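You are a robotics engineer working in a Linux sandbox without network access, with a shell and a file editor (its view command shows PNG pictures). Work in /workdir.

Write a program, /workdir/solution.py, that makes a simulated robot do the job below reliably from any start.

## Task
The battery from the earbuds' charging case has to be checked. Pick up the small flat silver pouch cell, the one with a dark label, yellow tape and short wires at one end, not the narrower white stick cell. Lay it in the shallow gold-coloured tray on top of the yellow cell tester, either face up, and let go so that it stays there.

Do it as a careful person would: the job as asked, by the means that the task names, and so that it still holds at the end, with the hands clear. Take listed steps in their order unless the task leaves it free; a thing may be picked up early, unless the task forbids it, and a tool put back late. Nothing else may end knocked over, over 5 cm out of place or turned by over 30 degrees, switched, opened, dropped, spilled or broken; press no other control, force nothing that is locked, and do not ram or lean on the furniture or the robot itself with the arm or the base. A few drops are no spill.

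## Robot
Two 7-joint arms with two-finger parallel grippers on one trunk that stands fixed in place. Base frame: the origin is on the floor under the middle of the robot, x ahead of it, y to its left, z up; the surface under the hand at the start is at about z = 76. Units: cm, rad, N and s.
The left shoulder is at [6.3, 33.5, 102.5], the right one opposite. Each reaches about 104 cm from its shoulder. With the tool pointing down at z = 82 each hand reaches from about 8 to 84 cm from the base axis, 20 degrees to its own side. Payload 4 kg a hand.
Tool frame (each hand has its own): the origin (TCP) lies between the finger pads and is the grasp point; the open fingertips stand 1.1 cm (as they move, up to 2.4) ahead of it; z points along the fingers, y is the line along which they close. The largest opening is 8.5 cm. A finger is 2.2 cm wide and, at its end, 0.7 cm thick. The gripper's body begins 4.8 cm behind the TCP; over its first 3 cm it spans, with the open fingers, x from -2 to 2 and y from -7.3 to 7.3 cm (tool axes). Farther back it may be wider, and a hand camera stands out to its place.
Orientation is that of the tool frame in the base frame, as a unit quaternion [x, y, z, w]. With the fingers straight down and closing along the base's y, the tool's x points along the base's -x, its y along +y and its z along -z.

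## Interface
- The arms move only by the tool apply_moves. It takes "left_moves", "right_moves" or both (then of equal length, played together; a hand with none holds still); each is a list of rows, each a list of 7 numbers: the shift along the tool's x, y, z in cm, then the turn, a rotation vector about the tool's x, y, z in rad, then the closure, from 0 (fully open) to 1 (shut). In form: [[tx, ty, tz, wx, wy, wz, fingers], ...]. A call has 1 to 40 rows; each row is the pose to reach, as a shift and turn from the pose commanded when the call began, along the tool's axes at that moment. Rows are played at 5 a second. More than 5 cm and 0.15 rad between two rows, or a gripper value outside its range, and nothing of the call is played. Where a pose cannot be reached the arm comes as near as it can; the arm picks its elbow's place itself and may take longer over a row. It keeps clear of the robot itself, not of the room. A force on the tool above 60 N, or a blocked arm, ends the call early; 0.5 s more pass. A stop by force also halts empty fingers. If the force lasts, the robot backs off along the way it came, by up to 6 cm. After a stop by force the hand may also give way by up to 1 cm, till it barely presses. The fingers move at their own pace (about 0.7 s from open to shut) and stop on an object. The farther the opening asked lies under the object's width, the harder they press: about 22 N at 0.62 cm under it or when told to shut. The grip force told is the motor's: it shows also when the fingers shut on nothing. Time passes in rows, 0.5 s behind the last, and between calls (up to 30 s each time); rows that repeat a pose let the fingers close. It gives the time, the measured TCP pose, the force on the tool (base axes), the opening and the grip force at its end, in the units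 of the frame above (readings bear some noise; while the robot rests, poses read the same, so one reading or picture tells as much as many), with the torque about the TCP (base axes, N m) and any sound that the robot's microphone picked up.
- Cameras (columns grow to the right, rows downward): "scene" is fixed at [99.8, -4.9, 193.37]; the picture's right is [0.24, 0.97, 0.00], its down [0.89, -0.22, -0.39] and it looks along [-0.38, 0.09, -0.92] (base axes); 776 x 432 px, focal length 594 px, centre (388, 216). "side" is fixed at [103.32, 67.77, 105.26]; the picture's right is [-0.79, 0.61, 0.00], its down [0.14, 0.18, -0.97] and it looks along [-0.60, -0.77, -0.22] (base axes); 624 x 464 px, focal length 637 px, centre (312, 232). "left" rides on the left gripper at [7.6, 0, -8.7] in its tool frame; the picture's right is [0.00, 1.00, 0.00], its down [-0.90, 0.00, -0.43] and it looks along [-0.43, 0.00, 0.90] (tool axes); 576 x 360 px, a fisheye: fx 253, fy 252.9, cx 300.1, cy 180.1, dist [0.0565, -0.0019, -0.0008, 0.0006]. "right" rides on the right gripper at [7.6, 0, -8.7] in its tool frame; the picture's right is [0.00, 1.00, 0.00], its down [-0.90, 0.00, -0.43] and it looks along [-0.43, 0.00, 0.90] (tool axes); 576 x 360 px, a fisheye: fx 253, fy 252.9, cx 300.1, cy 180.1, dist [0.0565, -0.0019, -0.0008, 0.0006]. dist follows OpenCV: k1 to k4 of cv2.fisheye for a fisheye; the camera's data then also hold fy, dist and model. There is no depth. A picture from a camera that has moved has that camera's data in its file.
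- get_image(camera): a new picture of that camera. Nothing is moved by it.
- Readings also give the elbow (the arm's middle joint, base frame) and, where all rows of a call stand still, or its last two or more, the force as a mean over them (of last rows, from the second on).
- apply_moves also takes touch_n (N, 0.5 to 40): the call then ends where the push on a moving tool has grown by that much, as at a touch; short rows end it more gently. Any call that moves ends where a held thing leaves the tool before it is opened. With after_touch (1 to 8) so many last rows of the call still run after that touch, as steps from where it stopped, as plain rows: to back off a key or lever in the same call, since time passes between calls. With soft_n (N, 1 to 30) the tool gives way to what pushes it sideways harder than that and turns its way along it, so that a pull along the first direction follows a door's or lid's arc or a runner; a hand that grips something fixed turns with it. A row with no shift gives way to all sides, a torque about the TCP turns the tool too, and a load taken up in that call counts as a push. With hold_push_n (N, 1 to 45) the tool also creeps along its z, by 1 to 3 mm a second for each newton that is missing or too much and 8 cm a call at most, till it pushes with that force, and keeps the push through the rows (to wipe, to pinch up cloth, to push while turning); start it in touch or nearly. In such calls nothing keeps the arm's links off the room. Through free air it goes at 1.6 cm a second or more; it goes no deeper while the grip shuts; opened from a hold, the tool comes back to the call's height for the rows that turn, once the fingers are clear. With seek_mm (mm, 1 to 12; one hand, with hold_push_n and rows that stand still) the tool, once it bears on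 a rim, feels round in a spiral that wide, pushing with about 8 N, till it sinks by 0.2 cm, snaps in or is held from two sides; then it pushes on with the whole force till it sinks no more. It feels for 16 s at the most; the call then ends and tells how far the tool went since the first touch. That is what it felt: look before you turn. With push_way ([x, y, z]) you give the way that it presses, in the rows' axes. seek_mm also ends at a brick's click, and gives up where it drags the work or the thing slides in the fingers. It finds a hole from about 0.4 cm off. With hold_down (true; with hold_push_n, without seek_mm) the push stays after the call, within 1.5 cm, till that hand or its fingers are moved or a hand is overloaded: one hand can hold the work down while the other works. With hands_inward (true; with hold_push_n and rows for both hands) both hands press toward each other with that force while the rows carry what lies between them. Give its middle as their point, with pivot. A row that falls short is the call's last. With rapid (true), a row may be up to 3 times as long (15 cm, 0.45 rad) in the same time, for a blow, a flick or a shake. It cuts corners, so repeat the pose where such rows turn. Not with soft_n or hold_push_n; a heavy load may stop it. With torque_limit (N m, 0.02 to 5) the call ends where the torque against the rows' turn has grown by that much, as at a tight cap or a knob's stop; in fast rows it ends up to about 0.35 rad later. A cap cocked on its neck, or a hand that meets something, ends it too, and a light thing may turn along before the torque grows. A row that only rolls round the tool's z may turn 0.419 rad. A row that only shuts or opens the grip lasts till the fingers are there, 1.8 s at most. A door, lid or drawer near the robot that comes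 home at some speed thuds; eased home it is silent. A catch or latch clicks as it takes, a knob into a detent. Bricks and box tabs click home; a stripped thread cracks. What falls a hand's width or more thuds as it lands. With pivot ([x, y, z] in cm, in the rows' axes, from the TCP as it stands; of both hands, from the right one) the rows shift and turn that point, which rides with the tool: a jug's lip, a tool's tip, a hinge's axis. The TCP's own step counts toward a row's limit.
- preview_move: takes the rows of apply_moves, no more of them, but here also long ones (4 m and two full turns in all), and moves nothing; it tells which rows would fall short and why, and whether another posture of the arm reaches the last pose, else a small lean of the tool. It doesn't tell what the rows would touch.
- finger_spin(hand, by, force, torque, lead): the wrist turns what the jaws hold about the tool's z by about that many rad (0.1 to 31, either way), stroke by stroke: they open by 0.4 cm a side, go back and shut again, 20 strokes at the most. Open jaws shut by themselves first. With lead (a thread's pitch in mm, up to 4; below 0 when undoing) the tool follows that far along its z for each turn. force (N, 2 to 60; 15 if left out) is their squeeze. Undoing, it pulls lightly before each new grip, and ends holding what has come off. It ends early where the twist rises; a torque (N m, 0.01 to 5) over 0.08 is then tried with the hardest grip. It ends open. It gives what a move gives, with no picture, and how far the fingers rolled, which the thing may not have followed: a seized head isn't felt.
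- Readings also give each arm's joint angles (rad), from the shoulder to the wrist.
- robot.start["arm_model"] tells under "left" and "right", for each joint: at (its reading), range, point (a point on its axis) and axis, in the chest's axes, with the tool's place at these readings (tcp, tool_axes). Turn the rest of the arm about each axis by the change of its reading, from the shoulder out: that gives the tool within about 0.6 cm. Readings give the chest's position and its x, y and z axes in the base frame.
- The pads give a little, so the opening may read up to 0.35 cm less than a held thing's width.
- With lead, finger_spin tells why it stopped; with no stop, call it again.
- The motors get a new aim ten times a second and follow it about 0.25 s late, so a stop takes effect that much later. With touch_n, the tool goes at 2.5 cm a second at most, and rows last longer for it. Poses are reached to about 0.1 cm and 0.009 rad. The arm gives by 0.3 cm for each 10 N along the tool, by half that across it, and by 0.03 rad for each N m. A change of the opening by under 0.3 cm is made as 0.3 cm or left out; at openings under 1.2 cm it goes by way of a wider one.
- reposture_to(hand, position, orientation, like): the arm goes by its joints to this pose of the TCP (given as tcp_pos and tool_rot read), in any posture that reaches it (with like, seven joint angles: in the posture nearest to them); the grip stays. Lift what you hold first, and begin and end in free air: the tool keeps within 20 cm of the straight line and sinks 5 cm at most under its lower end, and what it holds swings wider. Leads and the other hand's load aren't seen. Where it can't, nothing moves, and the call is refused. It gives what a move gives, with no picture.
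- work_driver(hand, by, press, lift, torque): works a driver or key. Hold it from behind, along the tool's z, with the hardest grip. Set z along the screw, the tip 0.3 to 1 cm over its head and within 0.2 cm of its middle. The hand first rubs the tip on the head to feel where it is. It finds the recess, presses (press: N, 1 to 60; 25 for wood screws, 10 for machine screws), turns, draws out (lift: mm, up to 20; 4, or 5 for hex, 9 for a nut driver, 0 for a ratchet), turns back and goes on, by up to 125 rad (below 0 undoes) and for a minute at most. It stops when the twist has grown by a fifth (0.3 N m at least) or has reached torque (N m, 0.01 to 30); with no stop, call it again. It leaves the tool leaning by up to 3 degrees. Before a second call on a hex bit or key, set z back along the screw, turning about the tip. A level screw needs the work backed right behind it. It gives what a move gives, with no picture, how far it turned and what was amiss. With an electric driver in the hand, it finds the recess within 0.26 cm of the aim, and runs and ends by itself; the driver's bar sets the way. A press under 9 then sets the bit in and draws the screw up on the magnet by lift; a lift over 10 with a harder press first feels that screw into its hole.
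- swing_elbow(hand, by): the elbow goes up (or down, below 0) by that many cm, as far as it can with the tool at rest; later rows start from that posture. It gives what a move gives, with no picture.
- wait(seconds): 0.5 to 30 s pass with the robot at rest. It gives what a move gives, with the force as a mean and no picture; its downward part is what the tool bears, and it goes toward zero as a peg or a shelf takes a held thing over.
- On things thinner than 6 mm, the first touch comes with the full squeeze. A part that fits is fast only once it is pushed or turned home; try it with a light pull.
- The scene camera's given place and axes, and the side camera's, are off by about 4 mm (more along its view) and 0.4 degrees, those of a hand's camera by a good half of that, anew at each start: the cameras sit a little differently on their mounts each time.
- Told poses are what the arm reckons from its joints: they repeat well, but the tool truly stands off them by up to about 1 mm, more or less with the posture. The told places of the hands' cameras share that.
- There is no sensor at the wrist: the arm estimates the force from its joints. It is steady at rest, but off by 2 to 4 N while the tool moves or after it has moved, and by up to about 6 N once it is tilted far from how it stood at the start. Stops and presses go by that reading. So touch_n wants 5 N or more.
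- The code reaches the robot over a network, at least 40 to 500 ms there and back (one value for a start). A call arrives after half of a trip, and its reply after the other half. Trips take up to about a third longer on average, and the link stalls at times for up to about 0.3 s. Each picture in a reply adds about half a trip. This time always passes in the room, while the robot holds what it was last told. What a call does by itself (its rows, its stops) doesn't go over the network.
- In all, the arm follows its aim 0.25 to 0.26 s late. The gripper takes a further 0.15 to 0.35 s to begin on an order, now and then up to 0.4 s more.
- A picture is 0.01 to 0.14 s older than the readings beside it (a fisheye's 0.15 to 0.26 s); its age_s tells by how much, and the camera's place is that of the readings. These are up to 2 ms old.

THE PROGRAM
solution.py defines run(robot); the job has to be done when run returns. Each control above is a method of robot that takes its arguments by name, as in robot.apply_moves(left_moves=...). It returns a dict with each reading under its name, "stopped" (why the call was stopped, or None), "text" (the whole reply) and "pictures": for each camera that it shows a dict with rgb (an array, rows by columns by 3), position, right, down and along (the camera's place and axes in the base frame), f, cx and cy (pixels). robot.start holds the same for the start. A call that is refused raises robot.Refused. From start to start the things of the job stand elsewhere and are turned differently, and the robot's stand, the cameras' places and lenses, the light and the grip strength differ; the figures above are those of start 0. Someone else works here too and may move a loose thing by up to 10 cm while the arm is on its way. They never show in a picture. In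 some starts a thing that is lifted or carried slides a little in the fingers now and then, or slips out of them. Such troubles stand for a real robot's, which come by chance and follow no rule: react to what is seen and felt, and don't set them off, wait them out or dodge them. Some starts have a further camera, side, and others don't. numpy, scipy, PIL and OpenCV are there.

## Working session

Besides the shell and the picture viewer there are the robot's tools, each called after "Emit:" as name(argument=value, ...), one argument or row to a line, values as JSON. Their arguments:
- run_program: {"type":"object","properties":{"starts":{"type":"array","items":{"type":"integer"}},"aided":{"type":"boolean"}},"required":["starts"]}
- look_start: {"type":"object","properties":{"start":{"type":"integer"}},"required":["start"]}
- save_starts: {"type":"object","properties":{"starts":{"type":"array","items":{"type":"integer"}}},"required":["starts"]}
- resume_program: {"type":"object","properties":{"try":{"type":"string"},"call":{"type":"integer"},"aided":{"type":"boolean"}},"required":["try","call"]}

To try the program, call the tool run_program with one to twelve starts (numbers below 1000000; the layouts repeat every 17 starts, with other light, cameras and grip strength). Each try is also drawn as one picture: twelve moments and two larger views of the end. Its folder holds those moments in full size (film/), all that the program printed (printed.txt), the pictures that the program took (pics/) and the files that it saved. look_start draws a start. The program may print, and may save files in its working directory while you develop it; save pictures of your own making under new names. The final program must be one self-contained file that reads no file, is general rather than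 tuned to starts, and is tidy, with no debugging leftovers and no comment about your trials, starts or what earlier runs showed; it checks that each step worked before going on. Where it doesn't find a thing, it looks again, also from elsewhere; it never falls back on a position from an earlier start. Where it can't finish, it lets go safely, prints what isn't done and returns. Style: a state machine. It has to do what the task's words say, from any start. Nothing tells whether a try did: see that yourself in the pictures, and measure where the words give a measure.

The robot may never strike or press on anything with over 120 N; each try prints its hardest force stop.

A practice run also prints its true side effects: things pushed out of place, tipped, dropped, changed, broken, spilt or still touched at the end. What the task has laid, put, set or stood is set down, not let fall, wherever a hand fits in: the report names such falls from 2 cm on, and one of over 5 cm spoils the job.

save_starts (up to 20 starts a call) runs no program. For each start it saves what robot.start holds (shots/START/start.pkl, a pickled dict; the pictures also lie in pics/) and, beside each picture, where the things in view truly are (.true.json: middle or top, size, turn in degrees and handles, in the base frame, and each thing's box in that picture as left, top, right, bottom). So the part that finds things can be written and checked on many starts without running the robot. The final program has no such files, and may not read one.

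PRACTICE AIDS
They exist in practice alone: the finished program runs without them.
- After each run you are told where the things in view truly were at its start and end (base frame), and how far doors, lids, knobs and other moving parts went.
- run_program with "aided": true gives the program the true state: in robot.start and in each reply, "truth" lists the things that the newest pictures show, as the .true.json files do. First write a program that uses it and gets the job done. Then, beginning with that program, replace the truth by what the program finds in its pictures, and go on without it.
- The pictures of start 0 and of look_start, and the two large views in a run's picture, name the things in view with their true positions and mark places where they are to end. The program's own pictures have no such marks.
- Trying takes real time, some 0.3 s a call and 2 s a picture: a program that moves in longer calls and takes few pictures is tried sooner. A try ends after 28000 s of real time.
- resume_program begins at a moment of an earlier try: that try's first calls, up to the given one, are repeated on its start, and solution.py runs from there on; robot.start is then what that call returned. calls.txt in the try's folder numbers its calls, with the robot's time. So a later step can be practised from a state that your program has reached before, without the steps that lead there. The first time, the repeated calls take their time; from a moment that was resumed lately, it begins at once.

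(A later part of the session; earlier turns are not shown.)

View /workdir/runs/025_start107/film.png

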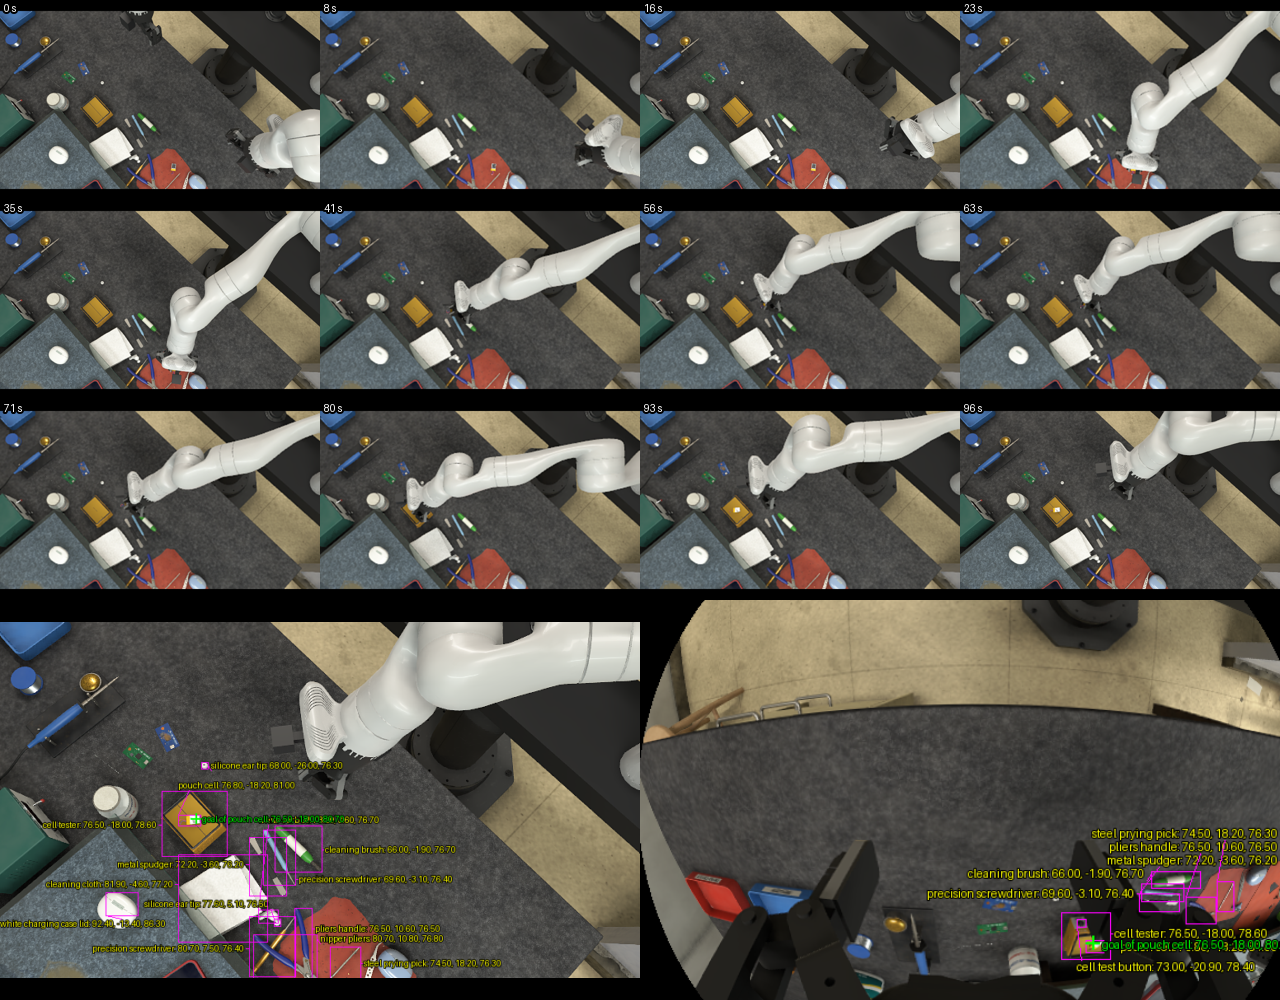

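View /workdir/runs/025_start109/film.png

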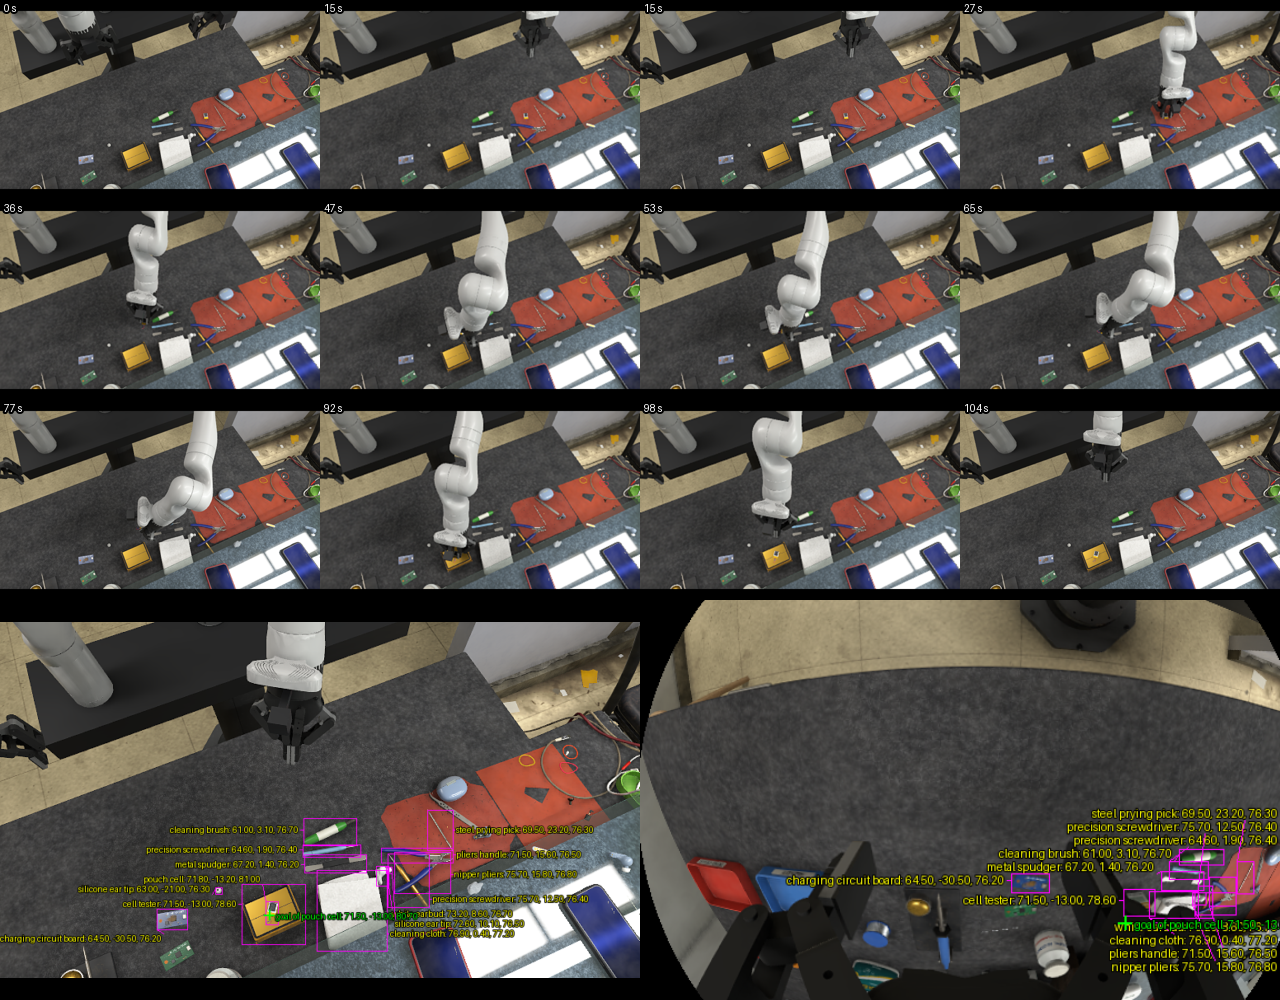

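View /workdir/runs/025_start110/film.png

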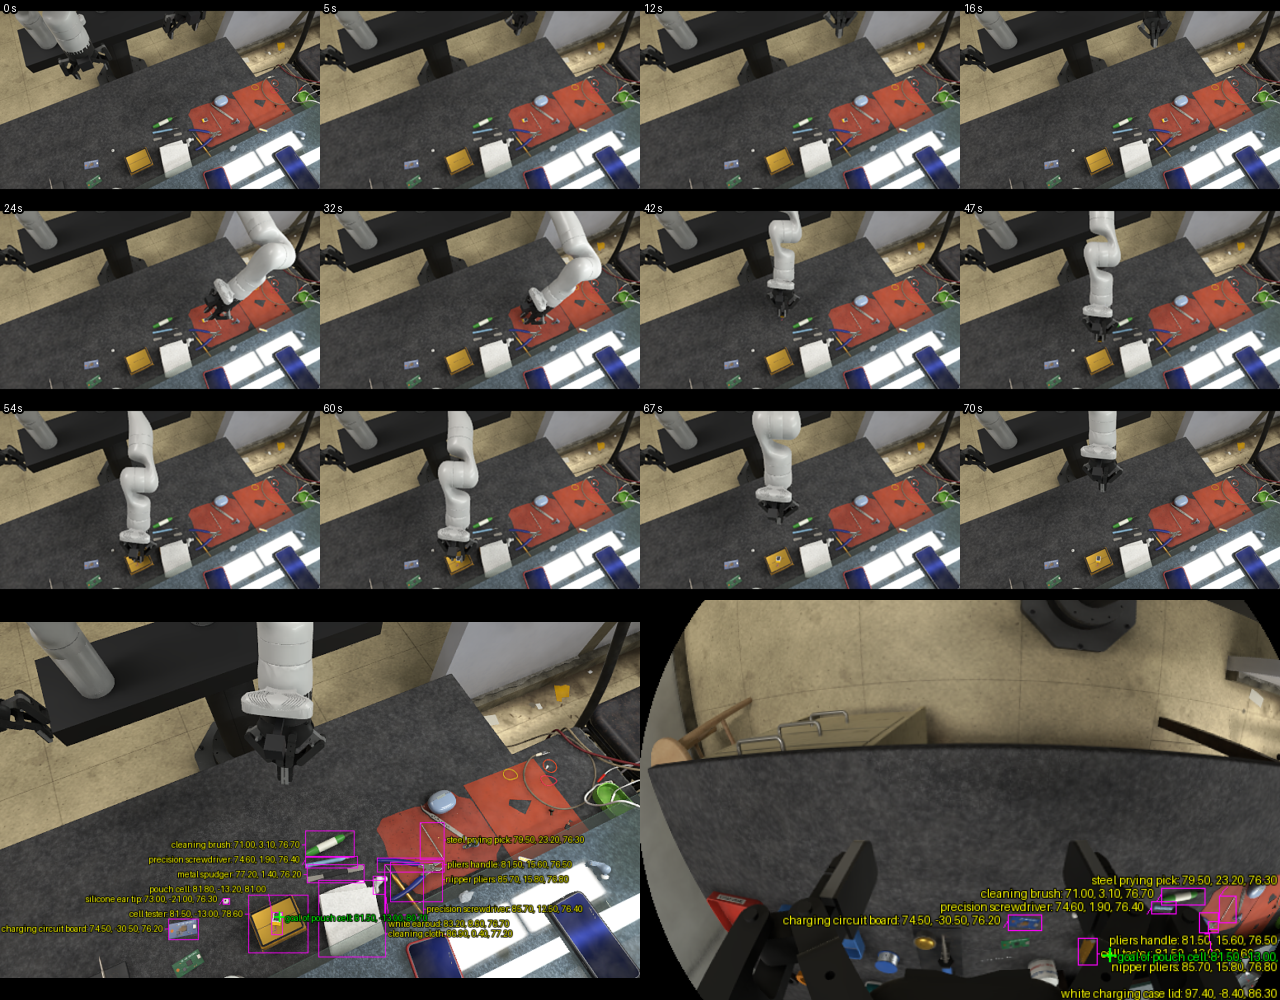

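```bash
cd /workdir && cat runs/025_start109/calls.txt | cut -c1-220; cat runs/025_start109/printed.txt; echo; cat runs/025_start107/calls.txt | cut -c1-220
```

```text
1 2.8 s apply_moves
2 4.7 s apply_moves
3 8.2 s apply_moves
4 11.8 s apply_moves
5 12.9 s apply_moves
6 13.2 s get_image
7 14.5 s apply_moves
8 14.8 s get_image
9 17.7 s apply_moves
10 18.0 s get_image
11 20.2 s apply_moves
12 20.4 s get_image
13 23.6 s apply_moves
14 23.9 s get_image
15 27.2 s apply_moves
16 29.0 s apply_moves
17 30.6 s apply_moves
18 30.9 s get_image
19 32.9 s apply_moves
20 34.9 s apply_moves
21 36.3 s apply_moves
22 37.3 s apply_moves
23 38.7 s apply_moves
24 39.9 s apply_moves
25 41.2 s apply_moves
26 41.5 s get_image
27 46.9 s apply_moves
28 50.3 s apply_moves
29 53.3 s apply_moves
30 54.5 s apply_moves
31 55.9 s apply_moves
32 59.0 s apply_moves
33 59.3 s get_image
34 65.1 s apply_moves
35 65.4 s get_image
36 68.8 s apply_moves
37 69.1 s get_image
38 72.7 s apply_moves
39 74.8 s apply_moves
40 76.5 s apply_moves
41 76.8 s get_image
42 80.4 s apply_moves
43 81.5 s apply_moves
44 82.5 s apply_moves
45 83.5 s apply_moves
46 84.7 s apply_moves
47 85.0 s get_image
48 87.2 s apply_moves
49 87.5 s get_image
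50 92.1 s apply_moves
51 93.9 s apply_moves
52 95.3 s apply_moves
53 96.7 s apply_moves
54 97.8 s apply_moves
55 98.1 s get_image
56 101.4 s apply_moves
57 101.6 s get_image
58 103.5 s apply_moves
Setback: the cell slipped out of the fingers
Done: the pouch cell lies in the tester's tray.

1 2.5 s apply_moves
2 4.5 s apply_moves
3 8.3 s apply_moves
4 12.1 s apply_moves
5 13.5 s apply_moves
6 13.9 s get_image
7 15.4 s apply_moves
8 15.8 s get_image
9 18.9 s apply_moves
10 19.4 s get_image
11 22.9 s apply_moves
12 23.3 s get_image
13 26.9 s apply_moves
14 27.3 s get_image
15 30.7 s apply_moves
16 32.9 s apply_moves
17 34.6 s apply_moves
18 35.1 s get_image
19 39.0 s apply_moves
20 41.4 s apply_moves
21 42.8 s apply_moves
22 43.7 s apply_moves
23 45.3 s apply_moves
24 46.8 s apply_moves
25 47.3 s get_image
26 51.3 s apply_moves
27 51.7 s get_image
28 56.1 s apply_moves
29 56.6 s get_image
30 60.2 s apply_moves
31 63.1 s apply_moves
32 64.9 s apply_moves
33 65.3 s get_image
34 67.4 s apply_moves
35 68.6 s apply_moves
36 69.7 s apply_moves
37 71.1 s apply_moves
38 72.7 s apply_moves
39 73.1 s get_image
40 75.2 s apply_moves
41 75.6 s get_image
42 79.5 s apply_moves
43 81.6 s apply_moves
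44 83.4 s apply_moves
45 85.0 s apply_moves
46 86.4 s apply_moves
47 88.2 s apply_moves
48 88.7 s get_image
49 92.6 s apply_moves
50 93.0 s get_image
51 95.3 s apply_moves
```

```bash
cd /workdir && ls runs/025_start109/pics runs/025_start107/pics | head -80; cat dev/m.py; python dev/m.py runs/025_start109 left && cp /tmp/m.png /tmp/m109.png; python dev/m.py runs/025_start107 left && cp /tmp/m.png /tmp/m107.png
```

```text
runs/025_start107/pics:
000_left.json
000_left.png
000_right.json
000_right.png
000_scene.json
000_scene.png
000_side.json
000_side.png
008_left.json
008_left.png
010_scene.json
010_scene.png
012_left.json
012_left.png
015_left.json
015_left.png
017_left.json
017_left.png
022_scene.json
022_scene.png
031_left.json
031_left.png
033_left.json
033_left.png
036_left.json
036_left.png
041_scene.json
041_scene.png
048_left.json
048_left.png
050_left.json
050_left.png
059_left.json
059_left.png
062_left.json
062_left.png

runs/025_start109/pics:
000_left.json
000_left.png
000_right.json
000_right.png
000_scene.json
000_scene.png
000_side.json
000_side.png
007_left.json
007_left.png
010_scene.json
010_scene.png
012_left.json
012_left.png
015_left.json
015_left.png
017_left.json
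017_left.png
022_scene.json
022_scene.png
031_left.json
031_left.png
042_left.json
042_left.png
045_left.json
045_left.png
047_left.json
047_left.png
052_scene.json
052_scene.png
059_left.json
059_left.png
061_left.json
061_left.png
069_left.json
069_left.png
071_left.json
071_left.png
import sys,glob
from PIL import Image
d,cam=sys.argv[1:3]; idx=[int(x) for x in sys.argv[3:]]
fs=sorted(glob.glob(f'runs/{d}/pics/*_{cam}.png'))[1:]
print([(i,f.split('/')[-1][:3]) for i,f in enumerate(fs)])
if idx: fs=[fs[i] for i in idx]
W,H=Image.open(fs[0]).size
n=min(len(fs),9); c=3 if n>4 else 2
im=Image.new('RGB',(W*c,H*((n+c-1)//c)))
for i,f in enumerate(fs[:9]): im.paste(Image.open(f),((i%c)*W,(i//c)*H))
im.save('/tmp/m.png')
[]
[]Traceback (most recent call last):
  File "/workdir/dev/m.py", line 7, in <module>
    W,H=Image.open(fs[0]).size
                   ~~^^^
IndexError: list index out of range
Traceback (most recent call last):
  File "/workdir/dev/m.py", line 7, in <module>
    W,H=Image.open(fs[0]).size
                   ~~^^^
IndexError: list index out of range
```

```bash
cd /workdir && python dev/m.py 025_start109 left 3 4 5 6 7 8 9 10 11 && cp /tmp/m.png /tmp/m109.png; python dev/m.py 025_start107 left 3 4 5 6 7 8 9 10 && cp /tmp/m.png /tmp/m107.png
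```

```text
[(0, '007'), (1, '012'), (2, '015'), (3, '017'), (4, '031'), (5, '042'), (6, '045'), (7, '047'), (8, '059'), (9, '061'), (10, '069'), (11, '071')]
[(0, '008'), (1, '012'), (2, '015'), (3, '017'), (4, '031'), (5, '033'), (6, '036'), (7, '048'), (8, '050'), (9, '059'), (10, '062')]
```

View /tmp/m109.png

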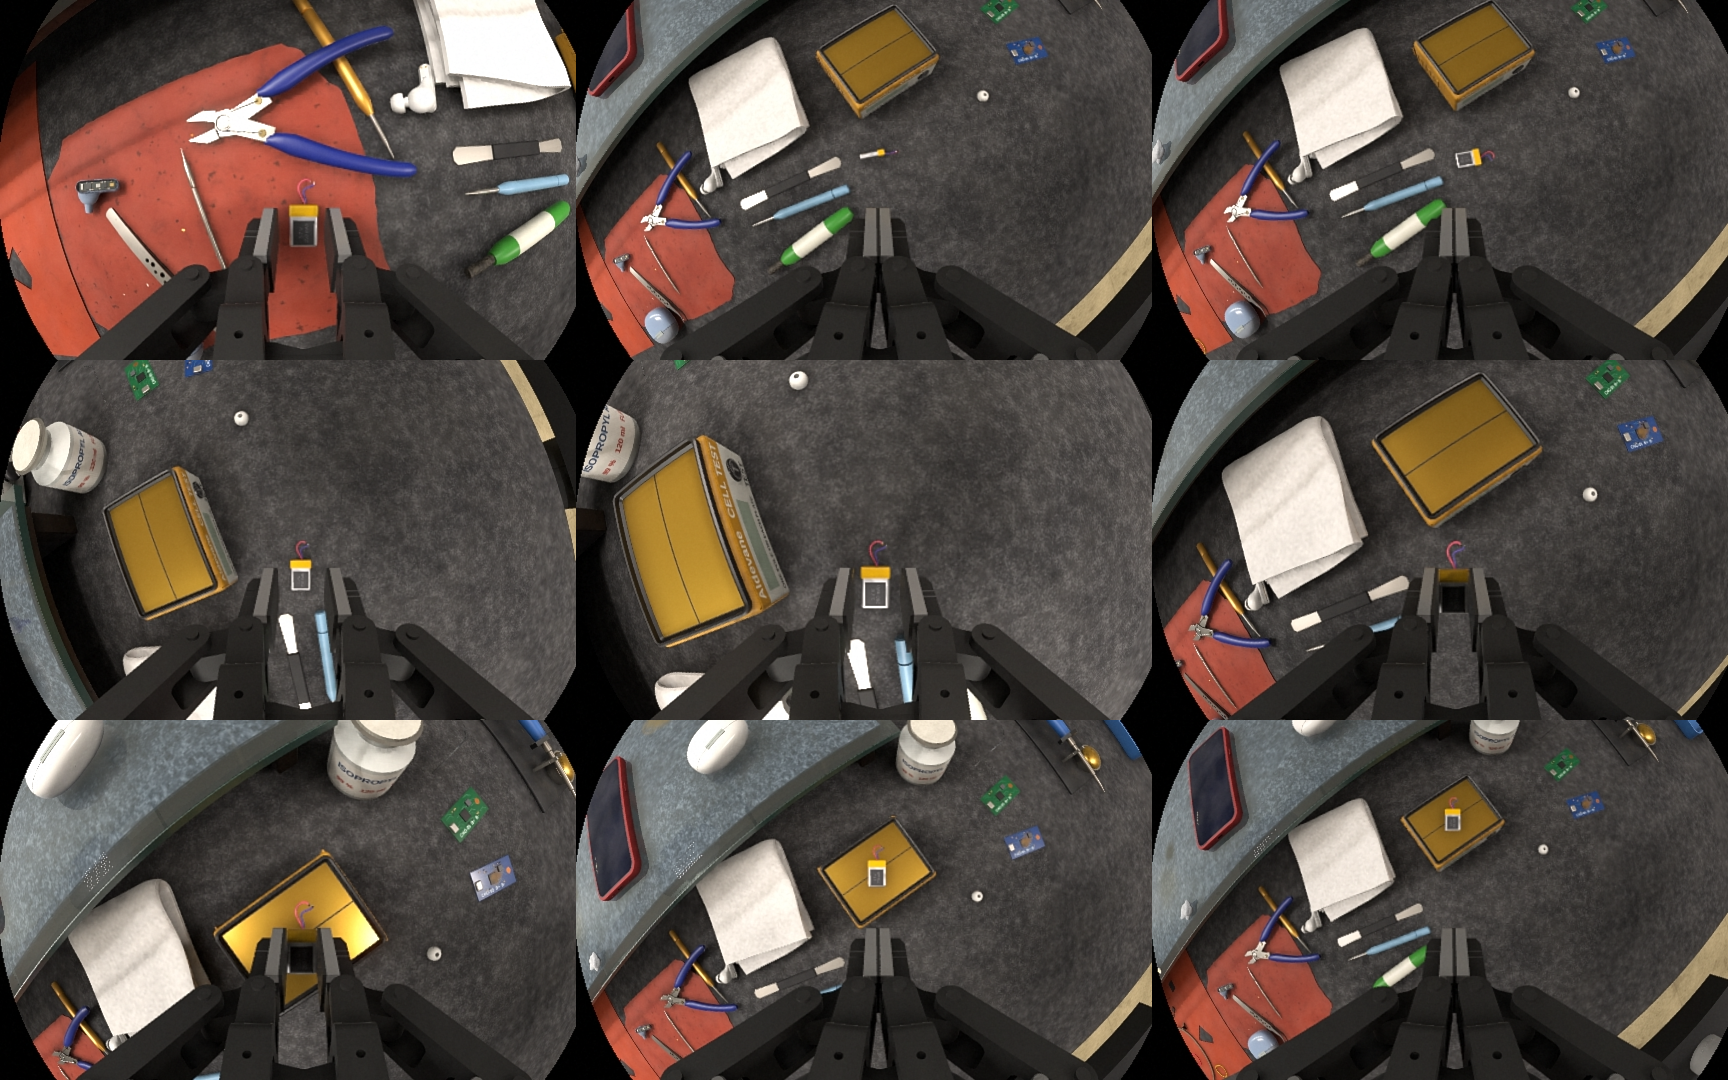

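View /tmp/m107.png

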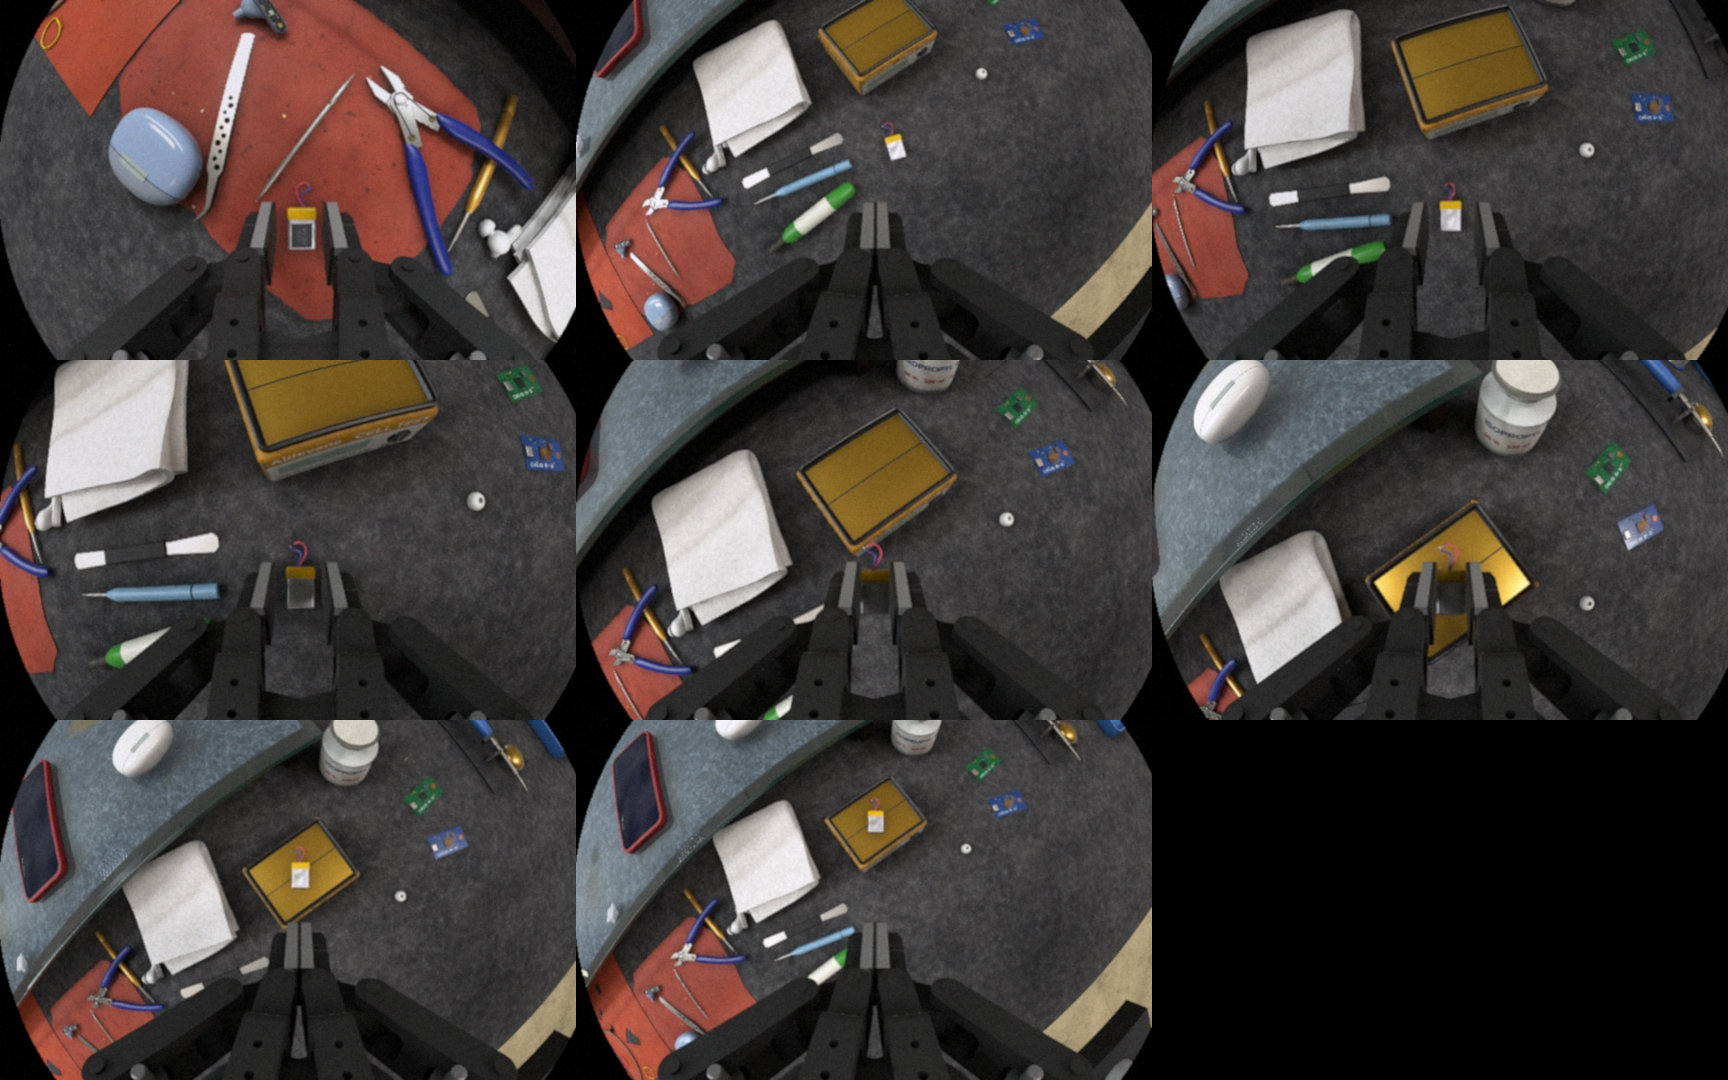

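Emit:
run_program(
  starts=[1007,2010,1009,3004],
)

```text
start 1007: the program ran to its end; ended at 72 s after 35 calls; force stops 0; side effects: none; picture: runs/026_start1007/film.png
truly, at the start (base frame, cm): pouch cell middle [70.0, 20.5, 76.4], turned -122.0 degrees; cell tester tray top [76.5, -13.0, 80.7], turned -90.0 degrees; silicone ear tip middle [68.0, -21.0, 76.3], turned -98.0 degrees; cell test button middle [73.0, -15.9, 78.4], slid to -0.0 (shut 0.0, open 0.2); charging circuit board middle [69.5, -30.5, 76.2], turned -104.0 degrees; cell tester middle [76.5, -13.0, 78.6], turned -90.0 degrees; cleaning brush middle [66.0, 3.1, 76.7], turned -88.0 degrees; precision screwdriver middle [69.6, 1.9, 76.4], turned 76.0 degrees; metal spudger middle [72.2, 1.4, 76.2], turned -102.0 degrees; charging circuit board middle [76.0, -31.5, 76.2], turned -82.0 degrees; braided usb plug middle [67.1, 58.3, 76.3], turned -6.0 degrees; alcohol dispenser middle [84.5, -25.0, 79.9], turned -90.0 degrees; rubber band middle [69.7, 57.3, 76.1]; braided usb cable middle [69.2, 58.5, 74.0]; cleaning cloth middle [81.9, 0.4, 77.2], its own corners [[78.3, 6.9, 76.3], [77.8, 6.4, 76.9], [76.1, 5.9, 77.2], [78.3, 7.0, 78.0]], 28% lying open; usb mains adapter middle [55.0, 47.1, 66.5], turned 180.0 degrees
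truly, at the end (base frame, cm): pouch cell middle [76.2, -12.9, 81.0], turned 147.0 degrees; cell tester tray top [76.5, -13.0, 80.7], turned -90.0 degrees; cleaning brush middle [66.0, 3.1, 76.7], turned -88.0 degrees; precision screwdriver middle [69.6, 1.9, 76.4], turned 76.0 degrees; metal spudger middle [72.2, 1.4, 76.2], turned -102.0 degrees; cell tester middle [76.5, -13.0, 78.6], turned -90.0 degrees; white earbud middle [78.2, 8.6, 76.7], turned 162.0 degrees; silicone ear tip middle [68.0, -21.0, 76.3], turned -98.0 degrees; silicone ear tip middle [77.6, 10.1, 76.5], turned 162.0 degrees; cleaning cloth middle [81.9, 0.4, 77.2], its own corners [[78.3, 6.9, 76.3], [77.8, 6.4, 76.9], [76.1, 5.9, 77.2], [78.3, 7.0, 78.0]], 28% lying open; pliers handle middle [76.5, 15.6, 76.5], turned to -0.0 degrees (shut 0.0, open 25.0); nipper pliers middle [80.7, 15.8, 76.8], turned -101.0 degrees; precision screwdriver middle [80.7, 12.5, 76.4], turned -171.0 degrees; white charging case lid middle [92.4, -8.4, 86.3], turned to -0.0 degrees (shut 0.0, open 105.0); steel prying pick middle [74.5, 23.2, 76.3], turned 1.0 degrees; cotton wad middle [87.6, 19.5, 85.4]
truly, parts that move: cell test button slides from 0 (shut) to 2 (open) mm: -0 at the start, -0 to -0 on the way, -0 at the end; blue charging case lid turns from 0 (shut) to 105 (open) degrees: -0 at the start, -0 to -0 on the way, -0 at the end; tweezer leaf turns from 0 (shut) to 3 (open) degrees: 3 at the start, 3 to 3 on the way, 3 at the end; pliers handle turns from 0 (shut) to 25 (open) degrees: -0 at the start, -0 to -0 on the way, -0 at the end; white charging case lid turns from 0 (shut) to 105 (open) degrees: -0 at the start, -0 to -0 on the way, -0 at the end; soldering heat dial turns from 0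 (shut) to 270 (open) degrees: 0 at the start, 0 to 0 on the way, 0 at the end
Done: the pouch cell lies in the tester's tray.

start 2010: the program ran to its end; ended at 57 s after 35 calls; force stops 0; side effects: none; picture: runs/026_start2010/film.png
truly, at the start (base frame, cm): pouch cell middle [70.0, 20.5, 76.4], turned -122.0 degrees; cell tester tray top [76.5, -13.0, 80.7], turned -90.0 degrees; silicone ear tip middle [68.0, -21.0, 76.3], turned -98.0 degrees; cell test button middle [73.0, -15.9, 78.4], slid to -0.0 (shut 0.0, open 0.2); charging circuit board middle [69.5, -30.5, 76.2], turned -104.0 degrees; cell tester middle [76.5, -13.0, 78.6], turned -90.0 degrees; cleaning brush middle [66.0, 3.1, 76.7], turned -88.0 degrees; precision screwdriver middle [69.6, 1.9, 76.4], turned 76.0 degrees; charging circuit board middle [76.0, -31.5, 76.2], turned -82.0 degrees; braided usb plug middle [67.1, 58.3, 76.3], turned -6.0 degrees; metal spudger middle [72.2, 1.5, 76.2], turned -102.0 degrees; alcohol dispenser middle [84.5, -25.0, 79.9], turned -90.0 degrees; rubber band middle [69.7, 57.3, 76.1]; braided usb cable middle [69.2, 58.5, 74.0]; usb mains adapter middle [55.0, 47.1, 66.5], turned 180.0 degrees; rubber band middle [71.3, 58.1, 76.1]
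truly, at the end (base frame, cm): pouch cell middle [76.2, -12.8, 81.0], turned 147.0 degrees; cell tester tray top [76.5, -13.0, 80.7], turned -90.0 degrees; cleaning brush middle [66.0, 3.1, 76.7], turned -88.0 degrees; precision screwdriver middle [69.6, 1.9, 76.4], turned 76.0 degrees; metal spudger middle [72.2, 1.5, 76.2], turned -102.0 degrees; cell tester middle [76.5, -13.0, 78.6], turned -90.0 degrees; white earbud middle [78.2, 8.6, 76.7], turned 162.0 degrees; silicone ear tip middle [68.0, -21.0, 76.3], turned -98.0 degrees; silicone ear tip middle [77.6, 10.1, 76.5], turned 162.0 degrees; cleaning cloth middle [81.9, 0.4, 77.2], its own corners [[78.3, 7.0, 76.3], [77.8, 6.4, 76.9], [76.1, 5.9, 77.2], [78.3, 7.0, 78.0]], 28% lying open; pliers handle middle [76.5, 15.6, 76.5], turned to -0.0 degrees (shut 0.0, open 25.0); nipper pliers middle [80.7, 15.8, 76.8], turned -101.0 degrees; precision screwdriver middle [80.7, 12.5, 76.4], turned -171.0 degrees; white charging case lid middle [92.4, -8.4, 86.3], turned to -0.0 degrees (shut 0.0, open 105.0); steel prying pick middle [74.5, 23.2, 76.3], turned 1.0 degrees; cotton wad middle [87.6, 19.5, 85.4]
truly, parts that move: cell test button slides from 0 (shut) to 2 (open) mm: -0 at the start, -0 to -0 on the way, -0 at the end; blue charging case lid turns from 0 (shut) to 105 (open) degrees: -0 at the start, -0 to -0 on the way, -0 at the end; tweezer leaf turns from 0 (shut) to 3 (open) degrees: 3 at the start, 3 to 3 on the way, 3 at the end; pliers handle turns from 0 (shut) to 25 (open) degrees: -0 at the start, -0 to -0 on the way, -0 at the end; white charging case lid turns from 0 (shut) to 105 (open) degrees: -0 at the start, -0 to -0 on the way, -0 at the end; soldering heat dial turns from 0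 (shut) to 270 (open) degrees: 0 at the start, 0 to 0 on the way, 0 at the end
Done: the pouch cell lies in the tester's tray.

start 1009: the program ran to its end; ended at 68 s after 36 calls; force stops 0; side effects: none; picture: runs/026_start1009/film.png
truly, at the start (base frame, cm): pouch cell middle [73.2, 18.1, 76.4], turned -31.0 degrees; cell tester tray top [76.5, -13.0, 80.7], turned -90.0 degrees; silicone ear tip middle [68.0, -21.0, 76.3], turned -98.0 degrees; charging circuit board middle [69.5, -30.5, 76.2], turned -104.0 degrees; cell test button middle [73.0, -15.9, 78.4], slid to -0.0 (shut 0.0, open 0.2); charging circuit board middle [76.0, -31.5, 76.2], turned -82.0 degrees; cell tester middle [76.5, -13.0, 78.6], turned -90.0 degrees; blue charging case lid middle [66.4, 29.3, 77.4], turned to -0.0 degrees (shut 0.0, open 105.0); earbud charging case middle [68.8, 29.4, 77.4], turned 93.0 degrees; alcohol dispenser middle [84.5, -25.0, 79.9], turned -90.0 degrees; length of solder wire middle [82.1, -35.2, 76.0], turned -80.0 degrees; precision screwdriver middle [69.6, 1.9, 76.4], turned 76.0 degrees; tweezer leaf middle [72.8, 27.7, 76.5], turned to 3.0 degrees (shut 0.0, open 3.0); cleaning brush middle [66.0, 3.1, 76.7], turned -88.0 degrees; tweezers middle [72.0, 27.5, 76.2], turned -152.0 degrees; soldering iron middle [78.4, -45.0, 79.4], turned 180.0 degrees
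truly, at the end (base frame, cm): pouch cell middle [76.8, -13.2, 81.0], turned -34.0 degrees; cell tester tray top [76.5, -13.0, 80.7], turned -90.0 degrees; cleaning brush middle [66.0, 3.1, 76.7], turned -88.0 degrees; precision screwdriver middle [69.6, 1.9, 76.4], turned 76.0 degrees; metal spudger middle [72.2, 1.4, 76.2], turned -102.0 degrees; cell tester middle [76.5, -13.0, 78.6], turned -90.0 degrees; white earbud middle [78.2, 8.6, 76.7], turned 162.0 degrees; silicone ear tip middle [68.0, -21.0, 76.3], turned -98.0 degrees; silicone ear tip middle [77.6, 10.1, 76.5], turned 162.0 degrees; cleaning cloth middle [81.9, 0.4, 77.2], its own corners [[78.3, 6.9, 76.3], [77.8, 6.4, 76.9], [76.1, 5.9, 77.2], [78.3, 7.0, 78.0]], 28% lying open; pliers handle middle [76.5, 15.6, 76.5], turned to -0.0 degrees (shut 0.0, open 25.0); nipper pliers middle [80.7, 15.8, 76.8], turned -101.0 degrees; precision screwdriver middle [80.7, 12.5, 76.4], turned -171.0 degrees; white charging case lid middle [92.4, -8.4, 86.3], turned to -0.0 degrees (shut 0.0, open 105.0); steel prying pick middle [74.5, 23.2, 76.3], turned 1.0 degrees; blue charging case lid middle [66.4, 29.3, 77.4], turned to -0.0 degrees (shut 0.0, open 105.0)
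truly, parts that move: cell test button slides from 0 (shut) to 2 (open) mm: -0 at the start, -0 to -0 on the way, -0 at the end; blue charging case lid turns from 0 (shut) to 105 (open) degrees: -0 at the start, -0 to -0 on the way, -0 at the end; tweezer leaf turns from 0 (shut) to 3 (open) degrees: 3 at the start, 3 to 3 on the way, 3 at the end; pliers handle turns from 0 (shut) to 25 (open) degrees: -0 at the start, -0 to -0 on the way, -0 at the end; white charging case lid turns from 0 (shut) to 105 (open) degrees: -0 at the start, -0 to -0 on the way, -0 at the end
Done: the pouch cell lies in the tester's tray.

start 3004: the program ran to its end; ended at 54 s after 35 calls; force stops 0; side effects: none; picture: runs/026_start3004/film.png
truly, at the start (base frame, cm): pouch cell middle [65.3, 18.0, 76.4], turned 101.0 degrees; cell tester tray top [71.5, -13.0, 80.7], turned -90.0 degrees; blue charging case lid middle [61.4, 29.3, 77.4], turned to -0.0 degrees (shut 0.0, open 105.0); earbud charging case middle [63.8, 29.4, 77.4], turned 93.0 degrees; tweezer leaf middle [67.8, 27.7, 76.5], turned to 3.0 degrees (shut 0.0, open 3.0); tweezers middle [67.0, 27.5, 76.2], turned -152.0 degrees; steel prying pick middle [69.5, 23.2, 76.3], turned 1.0 degrees; torn rubber mat middle [69.8, 24.7, 76.1], turned -90.0 degrees; earbud circuit board middle [74.1, 29.6, 77.3], turned 75.0 degrees; opened earbud middle [73.6, 30.2, 76.7], turned 75.0 degrees; rubber band middle [63.9, 47.0, 76.4]; silicone ear tip middle [63.0, -21.0, 76.3], turned -98.0 degrees; rubber band middle [63.2, 48.5, 76.3]; pliers handle middle [71.5, 15.6, 76.5], turned to -0.0 degrees (shut 0.0, open 25.0); cell test button middle [68.0, -15.9, 78.4], slid to -0.0 (shut 0.0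, open 0.2); earbud stem cover middle [81.7, 33.8, 85.1], turned 48.0 degrees
truly, at the end (base frame, cm): pouch cell middle [71.3, -12.8, 81.0], turned 146.0 degrees; cell tester tray top [71.5, -13.0, 80.7], turned -90.0 degrees; cleaning brush middle [61.0, 3.1, 76.7], turned -88.0 degrees; precision screwdriver middle [64.6, 1.9, 76.4], turned 76.0 degrees; metal spudger middle [67.2, 1.4, 76.2], turned -102.0 degrees; cell test button middle [68.0, -15.9, 78.4], slid to -0.0 (shut 0.0, open 0.2); cell tester middle [71.5, -13.0, 78.6], turned -90.0 degrees; white earbud middle [73.2, 8.6, 76.7], turned 162.0 degrees; silicone ear tip middle [72.6, 10.1, 76.5], turned 162.0 degrees; cleaning cloth middle [76.9, 0.4, 77.2], its own corners [[73.3, 6.9, 76.3], [72.8, 6.4, 76.9], [71.1, 5.9, 77.2], [73.3, 7.0, 78.0]], 28% lying open; silicone ear tip middle [63.0, -21.0, 76.3], turned -98.0 degrees; pliers handle middle [71.5, 15.6, 76.5], turned to -0.0 degrees (shut 0.0, open 25.0); nipper pliers middle [75.7, 15.8, 76.8], turned -101.0 degrees; precision screwdriver middle [75.7, 12.5, 76.4], turned -171.0 degrees; charging circuit board middle [64.5, -30.5, 76.2], turned -104.0 degrees; white charging case lid middle [87.4, -8.4, 86.3], turned to -0.0 degrees (shut 0.0, open 105.0)
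truly, parts that move: blue charging case lid turns from 0 (shut) to 105 (open) degrees: -0 at the start, -0 to -0 on the way, -0 at the end; tweezer leaf turns from 0 (shut) to 3 (open) degrees: 3 at the start, 3 to 3 on the way, 3 at the end; pliers handle turns from 0 (shut) to 25 (open) degrees: -0 at the start, -0 to -0 on the way, -0 at the end; cell test button slides from 0 (shut) to 2 (open) mm: -0 at the start, -0 to -0 on the way, -0 at the end; white charging case lid turns from 0 (shut) to 105 (open) degrees: -0 at the start, -0 to -0 on the way, -0 at the end; soldering heat dial turns from 0 (shut) to 270 (open) degrees: 0 at the start, 0 to 0 on the way, 0 at the end
Done: the pouch cell lies in the tester's tray.
```

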